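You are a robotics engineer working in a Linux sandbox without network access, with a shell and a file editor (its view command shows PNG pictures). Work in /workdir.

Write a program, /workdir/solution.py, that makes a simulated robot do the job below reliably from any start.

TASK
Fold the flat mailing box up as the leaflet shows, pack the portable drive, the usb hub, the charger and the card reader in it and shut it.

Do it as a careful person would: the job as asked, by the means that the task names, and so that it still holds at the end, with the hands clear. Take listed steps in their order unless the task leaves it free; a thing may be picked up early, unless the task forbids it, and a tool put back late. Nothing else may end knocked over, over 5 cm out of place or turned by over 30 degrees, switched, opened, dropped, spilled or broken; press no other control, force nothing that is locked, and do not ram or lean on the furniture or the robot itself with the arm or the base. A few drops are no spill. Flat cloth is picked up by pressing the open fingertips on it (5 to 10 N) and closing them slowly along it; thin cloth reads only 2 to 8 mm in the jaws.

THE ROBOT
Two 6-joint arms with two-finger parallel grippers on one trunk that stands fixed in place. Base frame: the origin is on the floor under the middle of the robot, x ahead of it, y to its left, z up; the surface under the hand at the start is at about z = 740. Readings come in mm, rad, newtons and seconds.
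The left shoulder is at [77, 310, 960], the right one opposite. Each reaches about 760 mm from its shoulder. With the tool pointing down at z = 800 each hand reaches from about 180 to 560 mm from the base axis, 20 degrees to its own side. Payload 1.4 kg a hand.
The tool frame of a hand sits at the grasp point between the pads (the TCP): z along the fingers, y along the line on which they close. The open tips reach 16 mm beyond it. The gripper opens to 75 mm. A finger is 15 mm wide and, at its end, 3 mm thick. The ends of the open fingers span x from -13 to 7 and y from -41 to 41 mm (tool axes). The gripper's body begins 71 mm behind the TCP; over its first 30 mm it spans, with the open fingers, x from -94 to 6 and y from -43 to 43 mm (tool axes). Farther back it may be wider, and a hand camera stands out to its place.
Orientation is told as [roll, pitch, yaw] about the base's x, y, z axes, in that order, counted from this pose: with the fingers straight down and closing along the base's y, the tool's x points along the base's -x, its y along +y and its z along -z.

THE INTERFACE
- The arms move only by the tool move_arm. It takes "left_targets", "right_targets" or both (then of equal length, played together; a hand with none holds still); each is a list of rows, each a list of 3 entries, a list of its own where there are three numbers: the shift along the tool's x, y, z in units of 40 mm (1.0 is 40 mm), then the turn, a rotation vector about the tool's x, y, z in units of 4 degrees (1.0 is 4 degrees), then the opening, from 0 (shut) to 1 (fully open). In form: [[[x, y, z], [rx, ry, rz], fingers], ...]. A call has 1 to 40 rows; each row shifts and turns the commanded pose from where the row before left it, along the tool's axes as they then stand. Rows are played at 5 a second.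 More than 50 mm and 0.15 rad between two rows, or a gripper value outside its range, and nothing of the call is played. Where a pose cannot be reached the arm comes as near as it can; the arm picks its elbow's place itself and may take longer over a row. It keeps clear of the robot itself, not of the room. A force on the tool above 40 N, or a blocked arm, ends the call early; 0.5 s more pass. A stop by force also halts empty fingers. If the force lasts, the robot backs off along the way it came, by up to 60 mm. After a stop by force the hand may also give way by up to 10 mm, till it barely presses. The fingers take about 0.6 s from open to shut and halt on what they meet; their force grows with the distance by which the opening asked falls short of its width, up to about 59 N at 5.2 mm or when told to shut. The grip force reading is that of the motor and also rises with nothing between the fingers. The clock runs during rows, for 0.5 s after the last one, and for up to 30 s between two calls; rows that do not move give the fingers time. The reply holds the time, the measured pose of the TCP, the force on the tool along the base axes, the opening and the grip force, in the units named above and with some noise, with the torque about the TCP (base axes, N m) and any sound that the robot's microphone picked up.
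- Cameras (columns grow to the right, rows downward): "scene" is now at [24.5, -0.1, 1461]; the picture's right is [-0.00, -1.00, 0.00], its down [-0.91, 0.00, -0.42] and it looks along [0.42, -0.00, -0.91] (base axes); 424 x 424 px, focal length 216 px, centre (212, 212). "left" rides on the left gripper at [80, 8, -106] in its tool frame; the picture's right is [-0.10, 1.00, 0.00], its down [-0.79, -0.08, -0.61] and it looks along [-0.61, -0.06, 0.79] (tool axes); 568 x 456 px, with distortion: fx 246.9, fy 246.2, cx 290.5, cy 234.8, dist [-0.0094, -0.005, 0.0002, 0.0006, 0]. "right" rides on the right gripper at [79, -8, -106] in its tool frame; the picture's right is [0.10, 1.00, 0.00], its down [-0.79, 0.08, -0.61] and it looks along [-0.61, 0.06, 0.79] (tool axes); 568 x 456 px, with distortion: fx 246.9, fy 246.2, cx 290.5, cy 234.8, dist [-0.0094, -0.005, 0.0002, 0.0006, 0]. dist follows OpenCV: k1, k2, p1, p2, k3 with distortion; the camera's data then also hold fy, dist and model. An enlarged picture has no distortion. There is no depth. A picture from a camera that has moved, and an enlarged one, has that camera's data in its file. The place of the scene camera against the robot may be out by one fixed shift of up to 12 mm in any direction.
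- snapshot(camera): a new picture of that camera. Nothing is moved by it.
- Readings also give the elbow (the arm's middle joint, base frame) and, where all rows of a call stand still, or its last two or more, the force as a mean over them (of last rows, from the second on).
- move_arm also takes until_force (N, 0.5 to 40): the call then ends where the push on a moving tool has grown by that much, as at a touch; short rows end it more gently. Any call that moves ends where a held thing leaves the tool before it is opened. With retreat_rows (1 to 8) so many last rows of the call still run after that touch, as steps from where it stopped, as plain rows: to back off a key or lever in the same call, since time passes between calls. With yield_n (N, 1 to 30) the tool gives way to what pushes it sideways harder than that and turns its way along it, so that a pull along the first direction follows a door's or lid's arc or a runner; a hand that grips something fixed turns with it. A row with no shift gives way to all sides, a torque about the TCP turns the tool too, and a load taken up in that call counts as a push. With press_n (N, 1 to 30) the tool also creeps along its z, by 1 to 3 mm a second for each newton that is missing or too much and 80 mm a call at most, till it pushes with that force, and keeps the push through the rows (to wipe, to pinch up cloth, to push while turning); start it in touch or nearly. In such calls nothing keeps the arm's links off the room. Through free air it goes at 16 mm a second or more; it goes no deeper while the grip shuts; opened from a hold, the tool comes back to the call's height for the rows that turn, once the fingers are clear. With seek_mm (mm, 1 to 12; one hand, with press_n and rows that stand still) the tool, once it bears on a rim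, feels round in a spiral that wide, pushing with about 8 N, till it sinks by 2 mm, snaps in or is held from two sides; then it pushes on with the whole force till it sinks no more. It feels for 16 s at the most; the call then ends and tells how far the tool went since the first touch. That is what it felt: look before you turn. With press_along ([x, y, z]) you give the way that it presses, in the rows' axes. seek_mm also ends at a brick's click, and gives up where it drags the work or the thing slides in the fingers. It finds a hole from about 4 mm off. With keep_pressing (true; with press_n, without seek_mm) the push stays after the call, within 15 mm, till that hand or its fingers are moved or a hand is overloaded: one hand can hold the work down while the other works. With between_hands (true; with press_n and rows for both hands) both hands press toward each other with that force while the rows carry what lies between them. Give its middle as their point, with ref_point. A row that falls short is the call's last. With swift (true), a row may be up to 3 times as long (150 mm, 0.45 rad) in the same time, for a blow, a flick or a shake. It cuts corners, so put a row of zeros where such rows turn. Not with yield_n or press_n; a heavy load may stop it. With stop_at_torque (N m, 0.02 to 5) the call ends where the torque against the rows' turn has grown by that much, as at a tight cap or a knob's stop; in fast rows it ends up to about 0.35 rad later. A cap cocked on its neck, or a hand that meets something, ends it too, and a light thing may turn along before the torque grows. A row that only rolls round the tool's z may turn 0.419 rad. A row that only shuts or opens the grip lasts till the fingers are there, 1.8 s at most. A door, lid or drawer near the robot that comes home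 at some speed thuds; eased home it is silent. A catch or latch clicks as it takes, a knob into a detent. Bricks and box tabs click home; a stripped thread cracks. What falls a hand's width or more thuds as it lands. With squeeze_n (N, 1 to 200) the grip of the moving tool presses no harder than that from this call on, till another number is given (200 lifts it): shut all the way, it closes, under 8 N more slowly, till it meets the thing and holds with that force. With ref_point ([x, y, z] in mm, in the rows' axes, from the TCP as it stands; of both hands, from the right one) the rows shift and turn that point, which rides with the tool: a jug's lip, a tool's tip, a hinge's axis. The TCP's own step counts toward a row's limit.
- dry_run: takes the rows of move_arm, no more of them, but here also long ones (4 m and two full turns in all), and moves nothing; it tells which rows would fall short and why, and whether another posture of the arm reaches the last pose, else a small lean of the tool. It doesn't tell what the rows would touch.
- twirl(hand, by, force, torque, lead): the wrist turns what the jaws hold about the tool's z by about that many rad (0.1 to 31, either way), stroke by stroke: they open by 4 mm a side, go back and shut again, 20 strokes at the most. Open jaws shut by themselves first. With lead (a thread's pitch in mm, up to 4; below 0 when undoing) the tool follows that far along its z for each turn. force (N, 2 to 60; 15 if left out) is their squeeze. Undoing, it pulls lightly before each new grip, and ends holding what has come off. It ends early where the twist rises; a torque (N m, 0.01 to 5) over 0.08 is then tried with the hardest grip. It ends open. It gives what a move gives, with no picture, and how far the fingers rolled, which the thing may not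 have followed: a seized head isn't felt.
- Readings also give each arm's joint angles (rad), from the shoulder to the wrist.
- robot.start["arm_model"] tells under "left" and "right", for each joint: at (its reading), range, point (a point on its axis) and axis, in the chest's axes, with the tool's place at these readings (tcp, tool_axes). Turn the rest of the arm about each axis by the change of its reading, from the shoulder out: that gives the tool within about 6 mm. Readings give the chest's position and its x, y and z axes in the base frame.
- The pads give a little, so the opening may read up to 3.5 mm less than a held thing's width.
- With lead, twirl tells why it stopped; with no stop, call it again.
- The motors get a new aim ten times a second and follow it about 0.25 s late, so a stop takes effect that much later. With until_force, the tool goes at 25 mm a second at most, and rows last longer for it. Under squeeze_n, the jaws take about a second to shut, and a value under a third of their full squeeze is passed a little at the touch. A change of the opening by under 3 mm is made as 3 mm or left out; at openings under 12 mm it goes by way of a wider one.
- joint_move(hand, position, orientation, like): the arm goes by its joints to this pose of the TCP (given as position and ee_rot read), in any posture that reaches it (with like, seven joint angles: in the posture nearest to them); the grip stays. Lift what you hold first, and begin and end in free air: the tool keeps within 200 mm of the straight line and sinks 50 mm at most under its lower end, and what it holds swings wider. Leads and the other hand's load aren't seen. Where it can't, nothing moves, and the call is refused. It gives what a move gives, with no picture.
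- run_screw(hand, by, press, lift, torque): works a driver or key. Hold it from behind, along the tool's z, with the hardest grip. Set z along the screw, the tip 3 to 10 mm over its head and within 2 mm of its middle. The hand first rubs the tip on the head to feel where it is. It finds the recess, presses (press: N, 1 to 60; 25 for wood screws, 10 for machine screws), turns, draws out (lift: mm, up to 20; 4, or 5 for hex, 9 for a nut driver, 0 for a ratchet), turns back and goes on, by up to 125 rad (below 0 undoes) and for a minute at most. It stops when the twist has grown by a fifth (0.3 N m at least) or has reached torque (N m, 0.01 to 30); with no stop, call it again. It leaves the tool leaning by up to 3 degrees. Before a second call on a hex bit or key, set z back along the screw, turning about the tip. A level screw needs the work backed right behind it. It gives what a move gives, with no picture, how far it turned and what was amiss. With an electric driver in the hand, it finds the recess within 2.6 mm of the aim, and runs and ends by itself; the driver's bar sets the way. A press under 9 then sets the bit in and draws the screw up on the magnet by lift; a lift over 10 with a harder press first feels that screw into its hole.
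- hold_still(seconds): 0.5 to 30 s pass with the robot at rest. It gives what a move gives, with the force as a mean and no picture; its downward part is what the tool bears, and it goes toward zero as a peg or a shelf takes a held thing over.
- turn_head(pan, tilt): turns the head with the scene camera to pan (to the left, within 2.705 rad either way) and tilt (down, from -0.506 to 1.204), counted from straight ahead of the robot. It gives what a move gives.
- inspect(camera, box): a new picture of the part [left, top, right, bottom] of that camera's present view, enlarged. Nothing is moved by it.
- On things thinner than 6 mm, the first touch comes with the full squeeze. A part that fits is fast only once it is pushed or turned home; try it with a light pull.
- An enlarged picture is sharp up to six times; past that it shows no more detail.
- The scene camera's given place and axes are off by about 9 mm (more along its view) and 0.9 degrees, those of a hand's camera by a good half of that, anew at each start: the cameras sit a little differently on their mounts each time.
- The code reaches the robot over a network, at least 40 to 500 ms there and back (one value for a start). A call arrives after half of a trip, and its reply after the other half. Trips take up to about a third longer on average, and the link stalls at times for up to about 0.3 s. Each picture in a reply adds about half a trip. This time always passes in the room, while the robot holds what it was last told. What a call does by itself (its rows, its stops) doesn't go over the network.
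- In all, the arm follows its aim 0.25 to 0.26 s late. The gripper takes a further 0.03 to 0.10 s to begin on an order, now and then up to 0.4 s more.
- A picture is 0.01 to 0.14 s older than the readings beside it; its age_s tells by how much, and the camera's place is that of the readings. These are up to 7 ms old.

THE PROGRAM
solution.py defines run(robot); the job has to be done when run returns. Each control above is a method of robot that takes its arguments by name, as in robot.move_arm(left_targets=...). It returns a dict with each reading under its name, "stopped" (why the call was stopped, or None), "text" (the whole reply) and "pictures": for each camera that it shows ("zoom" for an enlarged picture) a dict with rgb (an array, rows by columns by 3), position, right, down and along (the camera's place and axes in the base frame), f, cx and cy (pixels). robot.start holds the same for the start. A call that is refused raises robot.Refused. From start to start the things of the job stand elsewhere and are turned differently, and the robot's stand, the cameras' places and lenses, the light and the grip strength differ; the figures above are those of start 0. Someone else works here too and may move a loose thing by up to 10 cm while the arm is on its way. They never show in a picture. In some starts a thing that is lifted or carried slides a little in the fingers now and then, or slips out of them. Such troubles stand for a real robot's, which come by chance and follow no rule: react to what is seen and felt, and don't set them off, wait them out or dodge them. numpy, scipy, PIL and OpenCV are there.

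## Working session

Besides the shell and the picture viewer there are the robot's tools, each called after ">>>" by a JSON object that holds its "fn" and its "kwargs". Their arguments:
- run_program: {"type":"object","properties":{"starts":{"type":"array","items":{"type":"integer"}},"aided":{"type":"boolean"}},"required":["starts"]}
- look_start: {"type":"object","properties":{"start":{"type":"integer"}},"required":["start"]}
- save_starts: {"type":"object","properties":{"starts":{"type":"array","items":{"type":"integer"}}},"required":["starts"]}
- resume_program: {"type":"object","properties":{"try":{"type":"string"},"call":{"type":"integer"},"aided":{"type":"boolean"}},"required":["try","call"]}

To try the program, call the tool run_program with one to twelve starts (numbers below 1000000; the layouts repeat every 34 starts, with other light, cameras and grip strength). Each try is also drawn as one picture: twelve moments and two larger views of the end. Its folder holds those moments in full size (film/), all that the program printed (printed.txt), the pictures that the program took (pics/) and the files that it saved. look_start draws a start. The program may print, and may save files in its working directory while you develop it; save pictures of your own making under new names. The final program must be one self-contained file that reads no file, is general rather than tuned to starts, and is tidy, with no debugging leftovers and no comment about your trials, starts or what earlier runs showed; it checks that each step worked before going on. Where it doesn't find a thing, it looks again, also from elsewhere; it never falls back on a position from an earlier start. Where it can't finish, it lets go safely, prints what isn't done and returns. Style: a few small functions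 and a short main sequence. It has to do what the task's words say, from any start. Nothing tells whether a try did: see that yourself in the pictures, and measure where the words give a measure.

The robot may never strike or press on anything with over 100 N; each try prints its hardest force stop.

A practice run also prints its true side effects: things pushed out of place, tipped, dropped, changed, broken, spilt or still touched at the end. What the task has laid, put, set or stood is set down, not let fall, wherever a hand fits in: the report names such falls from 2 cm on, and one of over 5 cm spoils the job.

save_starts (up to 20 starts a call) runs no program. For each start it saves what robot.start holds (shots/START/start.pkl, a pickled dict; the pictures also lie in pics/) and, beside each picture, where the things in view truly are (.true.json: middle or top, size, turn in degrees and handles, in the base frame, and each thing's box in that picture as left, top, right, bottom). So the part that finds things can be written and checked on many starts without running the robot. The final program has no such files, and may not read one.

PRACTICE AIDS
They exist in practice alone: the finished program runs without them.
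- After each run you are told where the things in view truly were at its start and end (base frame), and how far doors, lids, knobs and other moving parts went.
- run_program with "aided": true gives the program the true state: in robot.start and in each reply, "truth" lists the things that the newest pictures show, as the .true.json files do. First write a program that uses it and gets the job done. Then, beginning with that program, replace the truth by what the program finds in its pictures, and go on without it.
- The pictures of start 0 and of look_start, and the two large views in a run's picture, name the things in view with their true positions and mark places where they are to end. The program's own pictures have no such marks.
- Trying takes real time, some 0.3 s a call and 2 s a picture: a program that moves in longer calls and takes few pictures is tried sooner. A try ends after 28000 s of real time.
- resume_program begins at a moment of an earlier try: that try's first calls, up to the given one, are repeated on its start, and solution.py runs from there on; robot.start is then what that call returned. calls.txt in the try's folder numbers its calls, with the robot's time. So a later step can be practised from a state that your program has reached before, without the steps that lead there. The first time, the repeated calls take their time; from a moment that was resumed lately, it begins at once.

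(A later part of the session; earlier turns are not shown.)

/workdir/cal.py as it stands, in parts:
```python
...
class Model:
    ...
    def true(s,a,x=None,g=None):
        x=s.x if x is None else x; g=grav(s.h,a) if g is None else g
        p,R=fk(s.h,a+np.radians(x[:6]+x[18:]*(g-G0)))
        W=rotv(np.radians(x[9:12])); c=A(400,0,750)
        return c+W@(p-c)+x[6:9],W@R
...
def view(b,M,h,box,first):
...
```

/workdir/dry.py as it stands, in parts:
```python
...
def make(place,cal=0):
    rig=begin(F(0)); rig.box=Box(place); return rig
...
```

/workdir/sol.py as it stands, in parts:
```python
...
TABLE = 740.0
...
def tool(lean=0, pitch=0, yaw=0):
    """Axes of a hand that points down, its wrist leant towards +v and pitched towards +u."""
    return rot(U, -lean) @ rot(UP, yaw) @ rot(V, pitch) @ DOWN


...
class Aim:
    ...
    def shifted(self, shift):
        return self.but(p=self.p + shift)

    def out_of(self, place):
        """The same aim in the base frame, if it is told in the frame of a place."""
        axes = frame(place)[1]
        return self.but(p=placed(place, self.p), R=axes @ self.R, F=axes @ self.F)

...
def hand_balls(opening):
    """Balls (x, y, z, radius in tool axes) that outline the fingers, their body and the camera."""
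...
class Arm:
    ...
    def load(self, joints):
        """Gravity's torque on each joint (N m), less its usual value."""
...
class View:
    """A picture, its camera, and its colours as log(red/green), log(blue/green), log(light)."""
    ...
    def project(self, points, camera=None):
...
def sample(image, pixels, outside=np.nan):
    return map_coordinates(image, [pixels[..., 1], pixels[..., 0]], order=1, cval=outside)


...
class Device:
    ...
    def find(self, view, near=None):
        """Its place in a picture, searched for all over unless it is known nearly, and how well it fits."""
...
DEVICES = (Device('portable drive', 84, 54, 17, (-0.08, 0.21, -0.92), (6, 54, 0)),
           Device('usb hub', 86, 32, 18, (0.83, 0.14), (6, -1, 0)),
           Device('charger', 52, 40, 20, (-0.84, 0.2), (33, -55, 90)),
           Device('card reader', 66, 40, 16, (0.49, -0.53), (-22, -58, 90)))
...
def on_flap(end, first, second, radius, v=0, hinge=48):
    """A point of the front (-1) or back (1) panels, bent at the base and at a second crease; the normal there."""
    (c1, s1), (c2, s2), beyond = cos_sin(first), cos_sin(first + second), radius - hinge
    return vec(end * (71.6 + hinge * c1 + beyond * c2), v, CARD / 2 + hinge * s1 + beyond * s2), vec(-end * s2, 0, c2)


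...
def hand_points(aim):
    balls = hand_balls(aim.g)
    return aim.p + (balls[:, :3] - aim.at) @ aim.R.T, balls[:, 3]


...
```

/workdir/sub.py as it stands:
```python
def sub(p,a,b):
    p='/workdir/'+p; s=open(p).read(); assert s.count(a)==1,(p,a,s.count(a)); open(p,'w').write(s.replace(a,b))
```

```bash
cd /workdir; cat src/h_items.py; cat harness.py; cat tmp/full_plan.py; cat build.sh rp.sh
```

```text
# ------------------------------------------------------------------------------------ packing

HOVER, OVER_DEVICES, OVER_WALL = 90, 27, 53
TRAY = dict.fromkeys(['front', 'top', 'inner', *itertools.product(('side', 'front ear', 'back ear'), HANDS)], 90)


def find_device(rig, device, view):
    """Look for a device in the scene camera's picture, then with each hand's camera."""
    place, score = device.find(view)
    if score > 0.3:
        close = rig.scene_view(placed(place, [(*corner, 0) for corner in rectangle(130, 130)]))
        close.table_colour = view.table_colour
        place, close_score = device.find(close, place)
        score = max(score, close_score)
    for side, x in itertools.product(HANDS, (280, 400)):
        if score < 0.5:
            rig.swing({side: Aim((x, 160 * side, TABLE + 140), tool(), 75).into(rig.box.place)})
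            place, score = device.find(rig.hand_view(side))
            rig.park()
    if score < 0.5:
        raise GiveUp(f'finding the {device.name}')
    return place


def widened(mask, margin):
    return cv2.dilate(np.uint8(mask), np.ones((2 * margin // CELL + 1,) * 2, np.uint8)) > 0


def hand_points(aim):
    balls = hand_balls(aim.g)
    return aim.p + (balls[:, :3] - aim.at) @ aim.R.T, balls[:, 3]


class Table:
    """Where the devices are, where the table is bare, and where other things stand on it."""

    def __init__(self, rig):
        view = rig.scene_view(table_corners())
        self.places = {device: find_device(rig, device, view) for device in DEVICES}
        shown = {device: from_above(view, view.cover([device.solid(place)], view.light.shape), 0, 0)
                 for device, place in self.places.items()}
        self.hidden = {device: widened(mask, 8) for device, mask in shown.items()}
        hue, blue, light = (cv2.blur(from_above(view, view.tones[..., k], 0, 9), (3, 3)) for k in range(3))
        self.bare = (abs(hue) < 0.05) & (abs(blue) < 0.055) & (light > -0.4)
        strange = ((blue > 0.13) | (blue < -0.45) | (hue > 0.4)) & (light < 2)
        self.clutter = np.float32(strange & ~widened(sum(shown.values()), 12))

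    def lies_in(self, device, area):
        return np.any(area & device.mask(self.places[device]))

    def brushes(self, aim):
        """How much of a hand comes down among the other things."""
        points, radii = hand_points(aim)
        depth = np.clip(1 - (points[:, 2] - radii - TABLE) / 92, 0, 1)
        return sample(self.clutter, (points - GRID[0, 0])[:, 1::-1] / CELL, 0) @ depth

    def spots(self, rig, device, area):
        """Handy bare places outside an area where a device has room however it is turned, the nearest first."""
        free = np.uint8((self.bare | self.hidden[device]) & ~widened(area, 4))
        room = CELL * cv2.distanceTransform(free, cv2.DIST_L2, 5) - np.hypot(device.length, device.width) / 2
        front = min(rig.box.place[0] - 100, *(place[0] for place in self.places.values()))
        handy = np.min([np.linalg.norm((GRID - arm.base)[..., :2], axis=-1) for arm in rig.arms.values()], 0) < 470
        points, place = GRID[::3, ::3][((room > 4) & handy & (GRID[..., 0] > front))[::3, ::3]], self.places[device]
        points = sorted(points, key=lambda point: norm((point - place)[:2]))
        return [vec(x, y, place[2] + turn) for x, y, _ in points[:150:3] for turn in (0, -40, 40, -80, 80)]


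def is_inside(box, device, place):
    return np.all(abs(seen_from(box.place, device.solid(place))[:, :2]) < (72, 105))


def slots(box, device, place):
    """Places in the box for a device that now lies at a place, its own slot first."""
    turn = (box.place[2] + device.slot[2] - place[2] + 90) % 180 - 90
    shifts = sorted(itertools.product(range(-24, 25, 4), repeat=2), key=norm)
    return [vec(*placed(box.place, (*np.add(device.slot[:2], shift), 0))[:2], place[2] + option)
            for shift in shifts for option in (turn, turn - np.copysign(180, turn))]


def carry_legs(box, device, start, goal):
    """Legs of (x, y, yaw, height) for a device: low all the way, but for where it crosses the box's wall."""
    stops = [(*start, 0), (*start, OVER_DEVICES), (*goal, OVER_DEVICES), (*goal, 0)]
    if is_inside(box, device, goal):
        gate = (*placed(box.place, np.copysign(170, seen_from(box.place, start)[1]) * V)[:2], goal[2])
        stops[2:] = (*gate, OVER_DEVICES), (*gate, OVER_WALL), (*goal, OVER_WALL), (*goal, CARD)
    stops = np.array(stops)
    counts = [int(max(norm((b - a)[:2]) / 22, abs(b - a)[2] / 5.9, abs(b - a)[3] / 12)) + 2
              for a, b in zip(stops, stops[1:])]
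    return [np.linspace(a, b, count) for a, b, count in zip(stops, stops[1:], counts)]


def holding(grip, place, height=0):
    return grip.shifted(height * UP).out_of(place)


class Move:
    """Plans and makes one move of a device, with the hand and the device clear of the box and the others."""

    def __init__(self, rig, table, device, box=None):
        self.rig, self.table, self.device, self.box = rig, table, device, box or rig.box
        self.start, walls = table.places[device], self.box.points()
        others = [other.points(place) for other, place in table.places.items() if other != device]
        self.obstacles = cKDTree(np.concatenate([walls[walls[:, 2] > TABLE + 6], *others]))

    def hand_fits(self, side, aim):
        points, radii = hand_points(aim)
        return (self.rig.arms[side].can(aim, 0.08) and min(points[:, 2] - radii) > TABLE
                and min(self.obstacles.query(points)[0] - radii) > 0)

    def can_come_down(self, side, grip, place):
        return all(self.hand_fits(side, holding(grip, place, height)) for height in (0, 30, 60, HOVER))

    def device_fits(self, stop):
        return self.obstacles.query(self.device.points(stop) + stop[3] * UP)[0].min() > 4.5

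    def grips(self):
        """Hands and aims in the device's frame for taking it, the most upright and the least hemmed in first."""
        def cost(side, grip):
            return (np.arccos(-grip.R[2, 2]) * 6 + abs(grip.p[0]) / 6 + self.table.brushes(grip.out_of(self.start))
                    + norm((self.start - self.rig.arms[side].base)[:2]) / 50)

        options = [(side, Aim((along, 0, 4 + abs(pitch) / 8), tool(0, pitch, turn), min(self.device.width + 22, 75),
                              at=(-3, 0, 16)))
                   for side in HANDS for turn in (0, 180) for pitch in range(-30, 31, 10) for along in (0, -12, 12)]
        return sorted((option for option in options if self.can_come_down(*option, self.start)),
                      key=lambda option: cost(*option))[:14]

    def plan(self, goals):
        """A hand, a grip and the first of the goals that the device can be carried to, or None."""
        grips = self.grips()
        for goal in goals if grips else ():
            stops = np.concatenate(carry_legs(self.box, self.device, self.start, goal)[1:])[::-1]
            for side, grip in grips if all(map(self.device_fits, stops[:-2])) else ():
                held = grip.but(g=self.device.width + 5)
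                if (self.table.brushes(holding(held, goal)) < 1 and self.hand_fits(side, holding(held, goal, HOVER))
                        and all(self.hand_fits(side, holding(held, stop, stop[3])) for stop in stops)):
                    return side, grip, goal
        return None

    def hover(self, side, grip):
        """Check with the hand's camera that the device is still at its place, and tell that place more exactly."""
        self.rig.swing({side: holding(grip.but(g=75), self.start, HOVER).into(self.box.place)})
        seen, score = self.device.find(self.rig.hand_view(side), self.start)
        if score < 0.4 or norm((seen - self.start)[:2]) > 15 or abs(seen[2] - self.start[2]) > 25:
            raise Trouble('it is not where it was')
        return seen

    def carry(self, side, grip, goal):
        """Take the device to a goal and set it down; if something is in the way, it goes back to where it lay."""
        def aims(stops, opening=0):
            return [holding(grip.but(g=opening), stop, stop[3]).into(self.box.place) for stop in stops]

        rig, start, way_back = self.rig, self.hover(side, grip), []
        rig.move(side, *aims([(*start, 30)], grip.g))
        rig.move(side, *aims([(*start, 0)], grip.g), step=10, slack=8)
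        rig.move(side, dict(g=0))
        if abs(rig.opening(side) - self.device.width) > 6:
            raise Trouble('the fingers missed it')
        for leg in carry_legs(self.box, self.device, start, goal):
            rig.move(side, *aims(leg[1:]), slack=99)
            way_back = [*leg[::-1], *way_back]
            if norm(rig.aim(side).p - rig.tip(side)) > 9:
                rig.move(side, *aims(way_back))
                break
        rig.move(side, dict(F=-2 * UP))
        rig.move(side, *[dict(g=rig.opening(side) + 7)] * 3, dict(F=NO_FORCE))
        rig.move(side, rig.aim(side).p + HOVER * UP, step=18)

    def draw(self, area):
        """Press on the device and slide it over bare table, out of an area and to where it is easier to take."""
        rig, device, start = self.rig, self.device, self.start
        side = LEFT if start[1] > self.box.place[1] else RIGHT
        free, handy = self.table.bare | self.table.hidden[device], vec(380, 240 * side, start[2])
        shifts = [rot(UP, angle) @ U * length for angle in range(0, 360, 15) for length in (30, 60, 90, 120)]
        goals = [start + shift for shift in shifts if np.sum(device.mask(start, start + shift) & ~free) < 8]
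        goal = min(goals, key=lambda place: norm(place - handy) + 3 * np.sum(device.mask(place) & area), default=start)
        away = np.degrees(np.arctan2(*(start - rig.arms[side].base)[1::-1])) - start[2]
        for pitch, turn in itertools.product((0, -15, 15, -30, 30, -40, -46), (0, 45, -45)):
            press = Aim((0, 0, device.height), tool(0, pitch, away + turn), at=(np.clip(-pitch, -7, 7), 0, 16))
            if self.can_come_down(side, press, start) and self.can_come_down(side, press, goal):
                seen = self.hover(side, press)
                first, last = (holding(press, place).into(self.box.place) for place in (seen, goal))
                pull = 3 * (last.p - first.p) / max(norm(last.p - first.p), 1)
                rig.move(side, *[first.shifted(height * UP) for height in (60, 40, 20, 10)])
                rig.move(side, first, dict(F=-5 * UP), step=5)
                rig.move(side, dict(F=pull - 5 * UP), last.p, step=10, slack=50)
                rig.move(side, dict(F=-3 * UP), dict(F=NO_FORCE), last.p + HOVER * UP)
                return
        raise Trouble('no hand reaches it')

    def make(self, goals, area=False):
        plan = self.plan(goals)
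        attempt(self.rig, f'moving the {self.device.name}', lambda: self.carry(*plan) if plan else self.draw(area))


def work_area(rig, first, work):
    """Mask of the table that the box and the fingers need, from where the box is now to its work place."""
    box = rig.box
    way = [box.place, work] if box.folds['front'] > 36 else [box.place, work, prying_place(rig, work)]
    parts = [(place, mirrored(BLANK)) for place in (box.place, *way_between(way))]
    parts += [(work, rectangle(50, 70) + middle) for middle in ((183, -135), (10, -147 * first))]
    if not side_is_up(box, first):
        parts += [(box.place, rectangle(50, 70) + (10, 147 * first))]
    return widened(sum(grid_mask(placed(place, [(u, v, 0) for u, v in outline])) for place, outline in parts), 4)


def choose_work(rig):
    """The side wall to begin with, and a work place in good reach that has few devices in its way."""
    table = Table(rig)
    first = min(HANDS, key=lambda side: norm(placed(rig.box.place, 147 * side * V) - rig.arms[side].base))

    def cost(work):
        area = work_area(rig, first, work)
        blocked = sum(table.lies_in(device, area) for device in DEVICES)
        return (blocked + norm((work - rig.box.place)[:2]) / 200 + prying_place(rig, work)[2] / 100
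                + np.sum(table.clutter * area * (GRID[..., 0] > 230)) / 50)

    in_reach = [vec(x, y, 0) for x in (351, 371, 391) for y in range(-100, 26, 25) if x - y <= 451]
    return first, min(in_reach, key=cost)


def clear_way(rig, first, work):
    """Move aside the devices that lie in the way, and fetch those that could not be packed from where they lie."""
    tray, tries = Box(work, TRAY | dict(back=38)), dict.fromkeys(DEVICES, 4)

    def is_amiss(device):
        goals = slots(tray, device, table.places[device])[:2]
        return table.lies_in(device, area) or not Move(rig, table, device, tray).plan(goals)

    while True:
        table, area = Table(rig), work_area(rig, first, work)
        device = max(DEVICES, key=lambda device: tries[device] * is_amiss(device))
        if not (tries[device] and is_amiss(device)):
            return
        Move(rig, table, device).make(table.spots(rig, device, area), widened(area, 8))
        tries[device] -= 1


def pack(rig):
    """Put the devices in the box, till a picture shows them all inside."""
    for _ in range(4 * len(DEVICES)):
        table = Table(rig)
        left = [device for device in DEVICES if not is_inside(rig.box, device, table.places[device])]
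        if not left:
            return
        Move(rig, table, left[0]).make(slots(rig.box, left[0], table.places[left[0]]))
    raise GiveUp('packing the ' + ' and the '.join(device.name for device in left))


"""development only: wraps sol.py with printing and saved states"""
import sys,pickle,copy,time,glob,traceback,inspect
sys.path.insert(0,'/workdir')
import numpy as np, sol, coll
from sol import *
np.set_printoptions(precision=1,suppress=True,linewidth=200)
N={'front wall':'front','wall top':'top','inner wall':'inner','back wall':'back','lid':'lid','lid flap':'tuck'}
for s,n in HANDS.items(): N.update({f'{n} side':('side',s),f'{n} front ear':('front ear',s),f'{n} back ear':('back ear',s),f'{n} lid wing':('wing',s)})
SHORT={v:''.join(w[0] for w in k.split()).upper() for k,v in N.items()}
FROM=['']; DRY=[]; STATES={}; LOOKS=[]; VERBOSE=[1]; OUT=[]; LAST={}
def truth_of(r):
    T={t['name'].replace('flat mailing box ',''):t for t in r.get('truth',[])}
    folds={N[n]:t['now'] for n,t in T.items() if n in N and 'now' in t}; t=T.get('flat mailing box')
    return folds,(None if t is None else vec(t['centre'][0],t['centre'][1],(t['yaw']+270)%360-180)),T
def changes(r):
    folds,place,T=truth_of(r); out=[f'{SHORT[k]}={v:.0f}' for k,v in folds.items() if abs(LAST.get(k,0)-v)>1.5]
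    LAST.update({k:v for k,v in folds.items() if abs(LAST.get(k,0)-v)>1.5})
    if place is not None and (norm(place-LAST.get('place',0))>1.5 or T['flat mailing box']['tilt']):
        LAST['place']=place; out.append(f"@{place[0]:.0f},{place[1]:.0f},{place[2]:.0f}"+(f" tilt{T['flat mailing box']['tilt']}" if T['flat mailing box']['tilt'] else ''))
    for n in ('portable drive','usb hub','charger','card reader'):
        if n in T:
            p=vec(*T[n]['centre'],T[n]['yaw'])
            if norm(p-LAST.get(n,0))>2.5: LAST[n]=p; out.append(f"{n.split()[-1][:3]}:{p[0]:.0f},{p[1]:.0f},{p[2]-740:.0f},y{p[3]:.0f}"+(f",t{T[n]['tilt']}" if T[n]['tilt'] else ''))
    return ' '.join(out)
def caller():
    fr=[f for f in inspect.stack(0) if f.filename.endswith(('sol.py','solution.py')) and f.function not in('play','move','move_both','swing','swing_joints','<lambda>','<dictcomp>','<listcomp>','commands')]
    return f'{fr[0].function}:{fr[0].lineno}' if fr else '?'
class Spy:
    def __init__(s,robot): s.robot=robot; s.n=0; s.last=robot.start; s.Refused=robot.Refused; s.start=robot.start
    def __getattr__(s,name):
        def call(**k):
            r=getattr(s.robot,name)(**k); s.n+=1; s.last=s.last|r; return r
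        return call
_play=Rig.play
def way_gap(rig,poses):
    P={h:[e for _,e in rig.arms[h].rows(poses[h])] if h in poses else [rig.arms[h].told] for h in HANDS}
    if min(norm(a[0]-b[0]) for a in P[LEFT] for b in P[RIGHT])>330: return 99
    return min(coll.gap(*[rig.arms[h].joints(*P[h][min(i,len(P[h])-1)][:2]) for h in HANDS]) for i in range(max(map(len,P.values()))))
def play(rig,poses,**k):
    wg=way_gap(rig,poses) if DRY else 99
    try: _play(rig,poses,**k)
    except Trouble as e: print('   TROUBLE in play:',e); raise
    finally:
        r=rig.reply; who=caller(); gap=min(wg,coll.gap(rig.joints(LEFT),rig.joints(RIGHT)))
        extra=[l for l in r['text'].split('\n') if not l.startswith(('left_','right_','t:','chest','head','stops so far')) and 'joints allow' not in l]
        free=who.startswith(('park','calibrate')) or inspect.stack(0)[1].function=='swing_joints'
        ch=changes(r)
        if VERBOSE[0] and not free or extra or gap<30 or ch and VERBOSE[0]:
            s=f'{rig.robot.n} {who}'
            for h in ([] if free else poses):
                F=frame(rig.box.place)[1].T@r[HANDS[h]+'_wrist_force']
                s+=f" {HANDS[h][0]}{np.round(rig.tip(h)).astype(int)} lag{np.round(rig.aim(h).p-rig.tip(h)).astype(int)} F{np.round(F).astype(int)}"+(f' o{rig.opening(h):.1f}' if rig.opening(h)>0.5 else '')
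            print(' '.join(s.split()).replace('[ ','['),ch,f'GAP{gap:.0f}' if gap<35 else '',*extra)
Rig.play=play
_commands=Arm.commands
def commands(arm,way):
    if DRY:
        bad=[a for a in way if not arm.can(a,0.0)]
        if bad: print('PLATE',caller(),arm.name,len(bad),bad[0].p)
    return _commands(arm,way)
Arm.commands=commands
def keep(rig):
    STATES[round(rig.robot.last['t'],1)]=copy.deepcopy({k:v for k,v in rig.__dict__.items() if k not in('robot','reply','scene')}|{'cam':rig.scene.camera,'pic':{k:v for k,v in rig.scene.picture.items()}})
_fit=Box.fit
def fit(box,view,unknown=(),moved=False):
    prior=copy.deepcopy(box); t=time.time(); q=_fit(box,view,unknown,moved); r=RIG[0].robot.last
    folds,place,T=truth_of(r); LOOKS.append(dict(pic=view.picture,camera=view.camera,prior=prior,unknown=unknown,moved=moved,folds=folds,place=place,T=T))
    print(f"{RIG[0].robot.n} t{r['t']:.0f} LOOK q{q:.2f} {box.place} true-{'' if place is None else place-box.place}",' '.join(f"{SHORT[k]}={box.folds[k]:.0f}({folds.get(k,np.nan):.0f})" for k in unknown),f'{time.time()-t:.1f}s')
    return q
Box.fit=fit
_look=Rig.look
def look(rig,*a,**k):
    v=_look(rig,*a,**k); keep(rig); return v
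Rig.look=look
RIG=[None]
def begin(robot):
    rig=RIG[0]=Rig.__new__(Rig); spy=Spy(robot); t=round(robot.start['t'],1)
    if t<1: rig.__init__(spy); return rig
    for f in sorted(glob.glob(f'/workdir/runs/{FROM[0]}*/rigs.pkl'))[::-1]:
        S=pickle.load(open(f,'rb'))
        for k,st in sorted(S.items(),key=lambda x:abs(x[0]-t)):
            if abs(k-t)<2.5 and all(norm(st['arms'][h].told[0]-vec(*robot.start[HANDS[h]+'_position']))<25 for h in HANDS):
                print('state from',f,k); rig.__dict__.update(st); rig.robot=spy; rig.reply=robot.start; rig.scene=View(st['pic']); rig.scene.camera=st['cam']; return rig
    raise RuntimeError('no state')
def drive(robot,plan):
    import io,contextlib
    buf=io.StringIO()
    with contextlib.redirect_stdout(buf): drive_(robot,plan)
    open('trace.txt','w').write(buf.getvalue())
    print('\n'.join(l[:200] for l in buf.getvalue().split('\n') if l and (not l[0].isdigit() or 'heard' in l or 'leant' in l)))
def drive_(robot,plan):
    rig=begin(robot); t0=time.time()
    try: plan(rig)
    except Exception as e: print('ENDED',repr(e),[(f.name,f.lineno) for f in traceback.extract_tb(e.__traceback__)][1:])
    finally:
        print(f"end t={rig.robot.last['t']:.0f} calls={rig.robot.n} real={time.time()-t0:.0f} cpu={time.process_time():.0f}")
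        pickle.dump(STATES,open('rigs.pkl','wb')); pickle.dump(LOOKS,open('looks.pkl','wb')); pickle.dump(FINDS,open('finds.pkl','wb'))
_find=Device.find; FINDS=[]
def find(d,view,near=None):
    p,q=_find(d,view,near); rig=RIG[0]; folds,place,T=truth_of(rig.robot.last); e=''
    if place is not None: LAST['off']=place-rig.box.place
    if d.name in T and 'off' in LAST:
        t=T[d.name]; e=p+LAST['off']-vec(*t['centre'][:2],t['yaw']+90); e[2]=(e[2]+90)%180-90; e=np.round(e).astype(int)
    if near is not None: FINDS.append((d.name,view.picture,view.camera,near,p,q))
    if near is not None or q<0.62: print(f"{rig.robot.n} {'HOVER' if near is not None else 'WEAK'} {d.name} q{q:.2f} {p} d{'' if near is None else p-near} err{e}")
    return p,q
Device.find=find
import sys; sys.path.insert(0,'/workdir')
from harness import *
def plan(rig):
    calibrate(rig)
    first,work=choose_work(rig); print('work',first,work)
    fold_tray(rig,first,work)
    pack(rig)
    shut_box(rig)
    print('ALL DONE')
def run(robot): drive(robot,plan)
#!/bin/bash
cd /workdir; cat src/[a-z]_*.py > sol.py; python3 -m pyflakes sol.py 2>/dev/null; wc -l sol.py
#!/bin/bash
cd /workdir; cp "$1" _t.py; shift; python3 _t.py "$@"; rm -f _t.py
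```

```bash
cd /workdir; ls runs | tail -20; ls runs/*/finds.pkl | wc -l; cat > tmp/t.py <<'EOF'
import glob,pickle,numpy as np
from sol import *
np.set_printoptions(precision=2,suppress=True,linewidth=200)
def tc(view,dark):
    grid = np.stack(np.meshgrid(np.arange(270, 640, 6), np.arange(-280, 280, 6), [TABLE]), -1)
    pixels = view.project(grid.reshape(-1, 3))
    colours = np.stack([sample(view.colour[..., k], pixels) for k in range(3)], -1)
    if dark: colours=colours[colours[:,2]>np.nanpercentile(colours[:,2],95)-dark]
    colours = colours[colours[:, 1] < np.nanpercentile(colours[:, 1], 40) + 0.13]
    near = abs(colours[:, 0] - np.percentile(colours[:, 0], 20)) < 0.03
    return np.median(colours[near], 0).astype(np.float32),len(colours)
D={d.name:d for d in DEVICES}
for f in sorted(glob.glob('runs/*/finds.pkl')):
    seen=set()
    for name,pic,cam,near,p,q in pickle.load(open(f,'rb')):
        if 'dist' not in pic or (name,round(q,1)) in seen: continue
        seen.add((name,round(q,1)))
        v=View(pic); v.camera=cam
        a,_=tc(v,0); b,n=tc(v,0.5)
        v.table_colour=b
        p2,q2=D[name].find(v,near)
        print(f.split('/')[1],name[:8],a,b,n,'q%.2f'%q,p-near,'q%.2f'%q2,p2-near)
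EOF
./rp.sh tmp/t.py
```

```text
079_start7
080_start0
081_start3
082_start3
083_start2
083_start3
083_start5
083_start7
084_start2
084_start3
084_start5
084_start7
085_start3
086_start3
087_start3
088_start3
089_start2
089_start3
089_start5
089_start7
29
076_start0 usb hub [ 0.11 -0.29  4.78] [ 0.11 -0.29  4.81] 2350 q0.59 [ 4.   -0.5   3.75] q0.59 [ 4.   -0.5   3.75]
076_start0 portable [ 0.11 -0.29  4.81] [ 0.11 -0.29  4.86] 2388 q0.75 [1.5 0.  1.5] q0.69 [1.5 0.  1.5]
076_start0 usb hub [ 0.11 -0.28  4.68] [ 0.11 -0.28  4.7 ] 1824 q0.84 [ 0.   -2.5   2.25] q0.84 [ 0.   -2.5   2.25]
076_start0 charger [ 0.14 -0.31  4.63] [ 0.14 -0.3   4.69] 1727 q0.65 [-1.   5.5 -4.5] q0.64 [-1.   5.5 -4.5]
076_start0 card rea [ 0.15 -0.31  4.51] [ 0.15 -0.31  4.53] 1187 q0.83 [-0.5   2.   -6.75] q0.83 [-0.5   2.   -6.75]
077_start5 usb hub [ 0.17 -0.28  5.  ] [ 0.17 -0.28  5.  ] 179 q0.00 [-1.   0.  -1.5] q0.66 [-1.   0.  -1.5]
077_start9 usb hub [ 0.12 -0.26  4.86] [ 0.12 -0.26  4.87] 993 q0.79 [ 1.5   0.5  -0.75] q0.79 [ 1.5   0.5  -0.75]
079_start2 usb hub [ 0.11 -0.25  4.83] [ 0.11 -0.25  4.83] 1115 q0.65 [ 0. -3.  0.] q0.65 [ 0. -3.  0.]
079_start2 charger [ 0.2  -0.32  4.75] [ 0.21 -0.32  4.74] 509 q0.58 [-3.  2. 21.] q0.58 [-3.  2. 21.]
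079_start2 charger [ 0.1  -0.23  4.68] [ 0.1  -0.24  4.7 ] 494 q0.52 [-1.  3. 21.] q0.52 [-1.  3. 21.]
079_start5 usb hub [ 0.17 -0.28  5.  ] [ 0.17 -0.28  5.  ] 192 q0.67 [-2.  -1.5 -3. ] q0.67 [-2.  -1.5 -3. ]
079_start5 portable [ 0.17 -0.26  4.76] [ 0.17 -0.26  4.86] 2395 q0.71 [ 1.5 -1.  -1.5] q0.73 [ 1.5  -0.5  -0.75]
079_start5 usb hub [ 0.18 -0.27  4.93] [ 0.18 -0.27  4.94] 1280 q0.83 [1.  0.5 0. ] q0.83 [1.  0.5 0. ]
079_start5 charger [ 0.08 -0.21  4.82] [ 0.08 -0.21  4.9 ] 2318 q0.71 [-1.   1.5 -6. ] q0.71 [-1.   1.5 -6. ]
079_start5 card rea [ 0.08 -0.19  3.61] [ 0.09 -0.21  4.81] 2089 q0.78 [-1.5  1.5  0. ] q0.77 [-1.5  2.   0. ]
079_start7 portable [ 0.09 -0.23  4.99] [ 0.09 -0.23  5.07] 2762 q0.79 [1.   1.   0.75] q0.70 [1.   1.   0.75]
079_start7 usb hub [ 0.1  -0.25  4.94] [ 0.1  -0.25  4.94] 716 q0.55 [ 4.  -1.5  3. ] q0.55 [ 4.  -1.5  3. ]
084_start2 usb hub [ 0.11 -0.26  4.74] [ 0.11 -0.26  4.74] 1095 q0.64 [ 2.   -3.   -2.25] q0.64 [ 2.   -3.   -2.25]
084_start2 charger [ 0.2  -0.31  4.83] [ 0.2  -0.32  4.83] 506 q0.59 [-1.    2.    8.25] q0.59 [-1.    2.    8.25]
084_start5 usb hub [ 0.17 -0.28  4.95] [ 0.17 -0.28  4.95] 195 q0.68 [-1.5 -0.5 -1.5] q0.68 [-1.5 -0.5 -1.5]
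084_start7 portable [ 0.09 -0.23  4.95] [ 0.09 -0.24  5.03] 2786 q0.79 [1.5  0.5  0.75] q0.70 [1.5  1.   0.75]
084_start7 usb hub [ 0.1  -0.26  4.86] [ 0.1  -0.26  4.86] 663 q0.55 [ 0.5 -1.5  1.5] q0.55 [ 0.5 -1.5  1.5]
089_start2 usb hub [ 0.11 -0.26  4.75] [ 0.11 -0.26  4.75] 1149 q0.64 [ 1.5  -1.5  -0.75] q0.64 [ 1.5  -1.5  -0.75]
089_start2 charger [ 0.09 -0.19  3.74] [ 0.1  -0.22  4.72] 1220 q0.76 [ 1.5   2.5  -5.25] q0.77 [ 1.5   2.5  -5.25]
089_start2 charger [ 0.08 -0.19  3.55] [ 0.1  -0.21  4.8 ] 1408 q0.73 [ 1.  2. -6.] q0.74 [ 1.  2. -6.]
089_start2 charger [ 0.21 -0.32  4.69] [ 0.11 -0.24  4.72] 469 q0.59 [-1.  2. -6.] q0.53 [-0.5  1.5 -6. ]
089_start3 portable [-0.02 -0.06  3.75] [ 0.06 -0.24  4.66] 1668 q0.13 [ -46.   -403.     -6.75] q0.65 [ 2.   1.5 -1.5]
089_start5 usb hub [ 0.17 -0.28  4.94] [ 0.17 -0.28  4.94] 180 q0.66 [-2.5 -1.  -1.5] q0.66 [-2.5 -1.  -1.5]
089_start5 portable [ 0.17 -0.26  4.78] [ 0.17 -0.26  4.88] 2218 q0.70 [ 1.    0.5  -0.75] q0.73 [ 0.5   0.5  -0.75]
089_start5 usb hub [ 0.18 -0.27  4.77] [ 0.18 -0.27  4.78] 1289 q0.83 [ 0.  -0.5  1.5] q0.83 [ 0.  -0.5  1.5]
089_start5 charger [ 0.08 -0.21  4.83] [ 0.08 -0.21  4.88] 2205 q0.70 [-0.5  2.  -3. ] q0.70 [-0.5  2.  -3. ]
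089_start5 card rea [ 0.07 -0.19  3.58] [ 0.08 -0.2   4.88] 1618 q0.80 [-1.   2.  -1.5] q0.79 [-1.   2.  -1.5]
089_start7 portable [ 0.09 -0.23  4.96] [ 0.09 -0.24  5.03] 2778 q0.78 [1.  0.5 0. ] q0.69 [1. 1. 0.]
089_start7 usb hub [ 0.1  -0.26  4.86] [ 0.1  -0.26  4.86] 645 q0.56 [ 1.   -5.    2.25] q0.56 [ 1.   -5.    2.25]
```

```bash
cd /workdir; cat > tmp/t.py <<'EOF'
from sub import sub
sub('src/c_see.py',"""        colours = colours[colours[:, 1] < np.nanpercentile(colours[:, 1], 40) + 0.13]
""","""        colours = colours[colours[:, 2] > np.nanpercentile(colours[:, 2], 95) - 0.8]
        colours = colours[colours[:, 1] < np.percentile(colours[:, 1], 40) + 0.13]
""")
EOF
./rp.sh tmp/t.py; ./build.sh; cat coll.py | head -50; cat dry.py; cat tmp/exp_front.py; python3 - <<'EOF'
import json,glob
for s in range(20):
    T=json.load(open(sorted(glob.glob(f'/workdir/shots/{s}/pics/*scene*.true.json'))[0]))
    T=T if isinstance(T,list) else T.get('things',T)
    print(s,[(t['name'][:10],[round(x) for x in t.get('centre',t.get('top'))[:2]],[round(x) for x in t.get('size',[])]) for t in T if 'mailing' not in t['name'] and t.get('centre',t.get('top',[999]))[0]<310])
EOF
```

```text
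1740 sol.py
from cal import *
def chain(a,b,r,n): return [(*(A(*a)+(A(*b)-A(*a))*k),r) for k in np.linspace(0,1,n)]
HAND=np.array(chain((-44,0,-166),(-44,0,-105),36,4)+chain((-20,-25,-86),(-20,25,-86),24,3)+chain((-72,-25,-86),(-72,25,-86),24,3)+chain((0,0,-150),(70,0,-115),13,5)+[(82,0,-108,26)]+chain((0,0,10),(-30,0,-55),10,4))
def balls(h,a):
    p,R,pts,ax=fk(h,a,True)
    return np.r_[np.c_[p+HAND[:,:3]@R.T,HAND[:,3]],chain(pts[2],pts[3],42,8),chain(pts[3],pts[4],48,3)]
def gap(al,ar,who=False):
    L,R=balls('left',al),balls('right',ar); D=np.linalg.norm(L[:,None,:3]-R[:,:3],axis=2)-L[:,None,3]-R[:,3]
    return (D.min(),np.unravel_index(D.argmin(),D.shape)) if who else D.min()
if __name__=='__main__':
    import sys
    for run in sys.argv[1:]:
        log,ml=pickle.load(open(f'runs/{run}_start0/log.pkl','rb')); cur={}; out=[]
        for h in SIGN:
            if log: cur[h]=ik(h,*readpose(log[0]['read'],h))[0]
        for h,ac,am,F,T in ml:
            cur[h]=am
            if len(cur)==2: g,w=gap(cur['left'],cur['right'],True); out.append(f'{g:.0f}({w[0]},{w[1]})')
        print(run,' '.join(out))
"""offline: run the steps with ideal arms and no vision; prints reach trouble and small gaps"""
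from harness import *
import harness,fake2,json
def quiet(rig,*u): rig.park()
Rig.look=quiet; DRY.append(1); sol.clear_way=lambda rig,first,work:work_area(rig,first,work)
class F(fake2.Fake):
    def move_arm(s,**k):
        r=super().move_arm(**k)
        for h in('left','right'):
            if r[h+'_opening']<0.1 and any(f.function in('grip_wall','squeeze_double_wall','roll_front') for f in inspect.stack(0)): r[h+'_opening']=3
        r['text']='heard: click, click' if k.get('squeeze_n')==12 else 't:'; return r
Rig.tip=lambda rig,side: rig.aim(side).p
def make(place,cal=0):
    rig=begin(F(0)); rig.box=Box(place); return rig
if __name__=='__main__':
    VERBOSE[0]=0
    if sys.argv[1]=='first':
      for n in range(20):
        t=[t for t in json.load(open(f'shots/{n}/pics/000_scene.true.json'))['things'] if t['name']=='flat mailing box'][0]
        rig=make(vec(*t['centre'][:2],t['yaw']+90)); rig.park()
        first=min(HANDS,key=lambda side:norm(placed(rig.box.place,147*side*V)-rig.arms[side].base)); print('--',n,rig.box.place,first)
        try:
            fold_side(rig,first); rig.park(); p=rig.box.place
            for y in (-50,25): rig.box.place=p; slide_box(rig,vec(np.clip(p[0],351,372),y,0)); rig.park()
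        except Trouble as e: print('TROUBLE',e,[(f.name,f.lineno) for f in traceback.extract_tb(e.__traceback__)][1:4])
    else:
      for a in sys.argv[1:]:
        w=vec(*eval(a)); rig=make(w); print('--',w); rig.park()
        try: fold_tray(rig,RIGHT,w); shut_box(rig)
        except GiveUp as e: print('GIVEUP',e)
import sys; sys.path.insert(0,'/workdir')
from harness import *
import harness
FROM[0]='084_start'
def show(rig,tag,z0):
    f,p,T=truth_of(rig.reply); t=rig.tip(RIGHT); a,b,c=(np.radians(f.get(k,np.nan)) for k in('front','top','inner'))
    r=-t[0]-71.6; r=np.hypot(r,t[2]); h=45*np.sin(a)+6.7*np.sin(a+b)+(r-51.7)*np.sin(a+b+c)
    F=frame(rig.box.place)[1].T@rig.reply['right_wrist_force']
    print(f"{tag} t{rig.reply['t']:.1f} tip{t} FW{np.degrees(a):.1f} {np.degrees(b):.1f} {np.degrees(c):.1f} slip{t[2]-z0-h:.1f} F{F} box{p}")
def trial(rig,hold=(0,33),hp=3,side=6,push=12,pitch=9,lean=8,radius=80,wait=False,step=2.5,fs=0.7,pre=0):
    def edge(front, top, push, lift=0, out=0):
        point, normal = on_flap(-1, front, top, radius, -97 - out)
        return dict(p=point + (height + contact - CARD / 2) * UP, F=push * V + lift * normal)
    finger=Aim((-71.6-radius,-106,0),leaning(RIGHT,lean,pitch),0,at=(0,2,16))
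    hold_down(rig, LEFT, (*hold, CARD), 24, 22, hp)
    held = rig.aim(LEFT).F
    height = touch_table(rig, RIGHT, finger, 5 * V); contact=0
    rig.move_both({RIGHT: [edge(0,0,push+pre,-3)], LEFT: [dict(F=held - side * V)]}, force_step=2); show(rig,'push',height)
    if pre: rig.move(RIGHT,edge(0,0,push,-3)); show(rig,'eased',height)
    rig.move(RIGHT, edge(0, 0, push, 1), step=step, force_step=fs, slack=120); show(rig,'unload',height)
    rig.move(RIGHT, edge(3, 0, push, 3), step=step, force_step=fs, slack=120); show(rig,'a3',height)
    rig.move(RIGHT, edge(10, 0, push, 3.5), step=step, force_step=fs, slack=120); show(rig,'a10',height)
    if wait:
        for _ in range(3): rig.reply=rig.robot.hold_still(seconds=2); show(rig,'wait',height)
    for front in (17,25,40):
        rig.move(RIGHT, edge(front, 0, push, 3.5), step=5, force_step=fs, slack=120); show(rig,f'a{front}',height)
def plan(rig):
    trial(rig,**ARGS)
def run(robot): drive(robot,plan)
0 [('portable d', [295, 263], [54, 84, 17]), ('charger', [278, -281], [40, 52, 20]), ('key brush', [245, 445], [24, 24, 83]), ('lens pen', [245, 505], [16, 16, 66]), ('air bulb', [245, 385], [42, 42, 88])]
1 [('portable d', [301, 248], [54, 84, 17])]
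2 []
3 [('portable d', [285, 271], [54, 84, 17])]
4 [('charger', [307, -280], [40, 52, 20]), ('key brush', [295, 445], [24, 24, 83]), ('air bulb', [295, 385], [42, 42, 88]), ('lens pen', [295, 505], [16, 16, 66])]
5 [('card reade', [304, -256], [40, 66, 16])]
6 [('supply tes', [220, -760], [124, 70, 22])]
7 []
8 []
9 [('charger', [293, -268], [40, 52, 20]), ('key brush', [295, 495], [24, 24, 83]), ('air bulb', [295, 435], [42, 42, 88]), ('lens pen', [295, 555], [16, 16, 66])]
10 [('usb hub', [197, 65], [32, 86, 18]), ('charger', [240, -370], [40, 52, 20])]
11 [('air bulb', [295, 435], [42, 42, 88])]
12 [('usb hub', [273, 155], [32, 86, 18]), ('charger', [300, -246], [40, 52, 20])]
13 [('supply tes', [270, -760], [124, 70, 22]), ('wide suppl', [126, -756], [52, 11, 32]), ('screwdrive', [35, -760], [25, 22, 170])]
14 []
15 [('portable d', [298, 230], [54, 84, 17])]
16 [('usb hub', [301, 152], [32, 86, 18])]
17 []
18 []
19 [('charger', [281, -231], [40, 52, 20])]
```

```bash
cd /workdir; cat > tmp/t.py <<'EOF'
from dry import *
rig=make(vec(351,0,0))
works=[vec(x,y,0) for x in (351,371,391) for y in range(-100,26,25) if x-y<=451]
arm=rig.arms[RIGHT]
def low(aim):
    pts,r=hand_points(aim); b=hand_balls(0); body=b[:,2]<-75
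    return (pts[body,2]-r[body]).min()
res=[]
for a in (0,20,40):
  for lean in (30,35,40,45):
    for yaw in range(-110,21,15):
      R=rot(UP,a)@tool(-lean,0,yaw)
      for rad in (70,80):
        def under(angle,force,v):
            p,n=on_flap(-1,angle,min(angle/3,8),rad,v)
            return Aim(p,R,0,force*n+(3*V if force else 0))
        way=[under(0,0,-108),under(0,0,-108).shifted(60*UP),under(0,0,-83),under(10,3.5,-83),under(45,3.7,-83),under(85,4.2,-83),under(50,0,-120)]
        ok=[all(arm.can(x.out_of(w+d)) for x in way for d in (vec(-5,0,-2),vec(0,0,2))) for w in works]
        res.append((sum(ok),a,lean,yaw,rad,round(low(way[2])),''.join('x' if o else '.' for o in ok)))
print([tuple(w[:2]) for w in works])
for r in sorted(res,reverse=True):
    if r[5]>=20 and r[0]>=13: print(r)
EOF
./rp.sh tmp/t.py
```

```text
[(np.float64(351.0), np.float64(-100.0)), (np.float64(351.0), np.float64(-75.0)), (np.float64(351.0), np.float64(-50.0)), (np.float64(351.0), np.float64(-25.0)), (np.float64(351.0), np.float64(0.0)), (np.float64(351.0), np.float64(25.0)), (np.float64(371.0), np.float64(-75.0)), (np.float64(371.0), np.float64(-50.0)), (np.float64(371.0), np.float64(-25.0)), (np.float64(371.0), np.float64(0.0)), (np.float64(371.0), np.float64(25.0)), (np.float64(391.0), np.float64(-50.0)), (np.float64(391.0), np.float64(-25.0)), (np.float64(391.0), np.float64(0.0)), (np.float64(391.0), np.float64(25.0))]
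(15, 40, 45, 10, 70, 35, 'xxxxxxxxxxxxxxx')
(15, 40, 40, 10, 70, 43, 'xxxxxxxxxxxxxxx')
(15, 40, 35, 10, 70, 50, 'xxxxxxxxxxxxxxx')
(15, 40, 35, -35, 80, 25, 'xxxxxxxxxxxxxxx')
(15, 40, 35, -35, 70, 25, 'xxxxxxxxxxxxxxx')
(15, 40, 35, -50, 80, 20, 'xxxxxxxxxxxxxxx')
(15, 40, 35, -50, 70, 20, 'xxxxxxxxxxxxxxx')
(15, 40, 35, -95, 80, 20, 'xxxxxxxxxxxxxxx')
(15, 40, 35, -95, 70, 20, 'xxxxxxxxxxxxxxx')
(15, 40, 30, -35, 80, 36, 'xxxxxxxxxxxxxxx')
(15, 40, 30, -35, 70, 36, 'xxxxxxxxxxxxxxx')
(15, 40, 30, -50, 80, 31, 'xxxxxxxxxxxxxxx')
(15, 40, 30, -50, 70, 31, 'xxxxxxxxxxxxxxx')
(15, 40, 30, -65, 80, 29, 'xxxxxxxxxxxxxxx')
(15, 40, 30, -65, 70, 29, 'xxxxxxxxxxxxxxx')
(15, 40, 30, -80, 80, 30, 'xxxxxxxxxxxxxxx')
(15, 40, 30, -80, 70, 30, 'xxxxxxxxxxxxxxx')
(15, 40, 30, -95, 80, 31, 'xxxxxxxxxxxxxxx')
(15, 40, 30, -95, 70, 31, 'xxxxxxxxxxxxxxx')
(15, 40, 30, -110, 80, 29, 'xxxxxxxxxxxxxxx')
(15, 40, 30, -110, 70, 29, 'xxxxxxxxxxxxxxx')
(15, 20, 35, -35, 80, 25, 'xxxxxxxxxxxxxxx')
(15, 20, 35, -35, 70, 25, 'xxxxxxxxxxxxxxx')
(15, 20, 35, -50, 80, 20, 'xxxxxxxxxxxxxxx')
(15, 20, 35, -50, 70, 20, 'xxxxxxxxxxxxxxx')
(15, 20, 35, -95, 80, 20, 'xxxxxxxxxxxxxxx')
(15, 20, 35, -95, 70, 20, 'xxxxxxxxxxxxxxx')
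(15, 20, 30, -35, 80, 36, 'xxxxxxxxxxxxxxx')
(15, 20, 30, -35, 70, 36, 'xxxxxxxxxxxxxxx')
(15, 20, 30, -50, 80, 31, 'xxxxxxxxxxxxxxx')
(15, 20, 30, -50, 70, 31, 'xxxxxxxxxxxxxxx')
(15, 20, 30, -65, 80, 29, 'xxxxxxxxxxxxxxx')
(15, 20, 30, -65, 70, 29, 'xxxxxxxxxxxxxxx')
(15, 20, 30, -80, 80, 30, 'xxxxxxxxxxxxxxx')
(15, 20, 30, -80, 70, 30, 'xxxxxxxxxxxxxxx')
(15, 20, 30, -95, 70, 31, 'xxxxxxxxxxxxxxx')
(15, 0, 35, -35, 70, 25, 'xxxxxxxxxxxxxxx')
(15, 0, 30, -35, 70, 36, 'xxxxxxxxxxxxxxx')
```

```bash
cd /workdir; for s in 2 3 5 7; do echo == $s; grep -n "LOOK\|raise_front" runs/089_start$s/trace.txt | awk '/raise_front/{if(!d){print p2; print p1; print; d=1}} {p2=p1;p1=$0}' | cut -c1-170; grep "^work" runs/089_start$s/trace.txt; done; grep "raise_back\|grip_wall" runs/089_start5/trace.txt | tail -22 | head -12 | cut -c1-170
```

```text
== 2
158:340 t630 LOOK q0.74 [386.2 -51.2   0.2] true-[ 6.8  1.2 -0.2] RFE=84(80) RBE=81(93) RS=80(79) 0.6s
164:348 t645 LOOK q0.79 [393.2 -70.8  15.1] true-[ 4.8  1.8 -0.1] FW=-4(0) 0.3s
170:355 raise_front:1166 r[-158 -99 1] lag[0 0 0] F[0 -2 3] l[-37 30 7] lag[0 0 0] F[1 0 0] @398,-68,12  stopped in row 9 (left hand): the force on the tool passed its li
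work -1 [391. -50.   0.]
== 3
101:260 t441 LOOK q0.80 [351.   25.2   0.5] true-[ 8.  -0.2  0.5] RFE=82(81) RBE=88(nan) RS=78(76) 0.4s
107:268 t455 LOOK q0.79 [350.5  -8.8  25.2] true-[ 7.5 -0.2 -0.2] FW=-4(nan) 0.4s
112:275 raise_front:1166 r[-152 -87 0] lag[-3 -10 0] F[-2 -14 1] l[-23 35 -3] lag[-2 -5 6] F[1 9 28]  
work 1 [351.  25.   0.]
== 5
89:247 t424 LOOK q0.82 [391.  -51.8   0.2] true-[ 1.  12.8 -0.2] LFE=81(nan) LBE=90(nan) LS=76(77) 0.5s
110:274 t502 LOOK q0.77 [390.  -53.   -0.2] true-[ 0.  13.   0.2] RFE=82(80) RBE=88(93) RS=79(78) 1.4s
115:281 raise_front:1166 r[-169 -72 6] lag[14 -25 -5] F[-3 -10 0] l[-27 30 -2] lag[2 0 4] F[2 8 23] FW=2 @388,-42,-8 
work -1 [391. -50.   0.]
== 7
139:310 t536 LOOK q0.67 [386.5 -58.2  -0.3] true-[ 7.5 -1.8 -0.7] RFE=88(83) RBE=85(93) RS=79(77) 1.1s
145:318 t550 LOOK q0.74 [394.5 -71.   15. ] true-[ 5.5 -1.  -1. ] FW=-6(0) 0.3s
150:325 raise_front:1166 r[-168 -74 0] lag[13 -23 -1] F[-3 -9 3] l[-27 31 0] lag[2 -1 3] F[1 10 24] RS=79 @400,-78,7 
work -1 [391. -50.   0.]
189 grip_wall:1000 r[-3 -104 23] lag[3 0 0] F[0 0 2] o2.3 @387,-53,-7 
190 grip_wall:1003 r[-3 -104 23] lag[3 0 0] F[0 1 2] o1.9  
223 grip_wall:1000 r[9 -104 19] lag[1 0 4] F[0 0 1] o1.9 @392,-42,0 
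224 grip_wall:1003 r[9 -105 19] lag[1 1 4] F[2 -1 6] o1.9  
250 grip_wall:1000 l[7 103 21] lag[3 1 2] F[0 1 1] o1.9 LS=84 
251 grip_wall:1003 l[6 103 20] lag[4 1 3] F[-1 1 3] o1.9  
308 grip_wall:1000 l[-2 103 22] lag[2 1 1] F[0 0 2] o1.9 LS=84 
309 grip_wall:1003 l[-2 103 22] lag[2 1 1] F[-1 1 2] o1.9  
375 grip_wall:1000 l[-33 100 23] lag[3 2 0] F[1 -1 2] o1.9  
376 grip_wall:1003 l[-33 100 23] lag[3 2 0] F[0 -1 2] o1.9  
377 raise_back:1268 l[-33 102 57] lag[3 -1 0] F[-1 0 -1] o1.9 @384,-35,0 tilt1 
380 raise_back:1270 r[177 -115 4] lag[0 3 4] F[2 -1 -1] @386,-33,1 tilt1 
```

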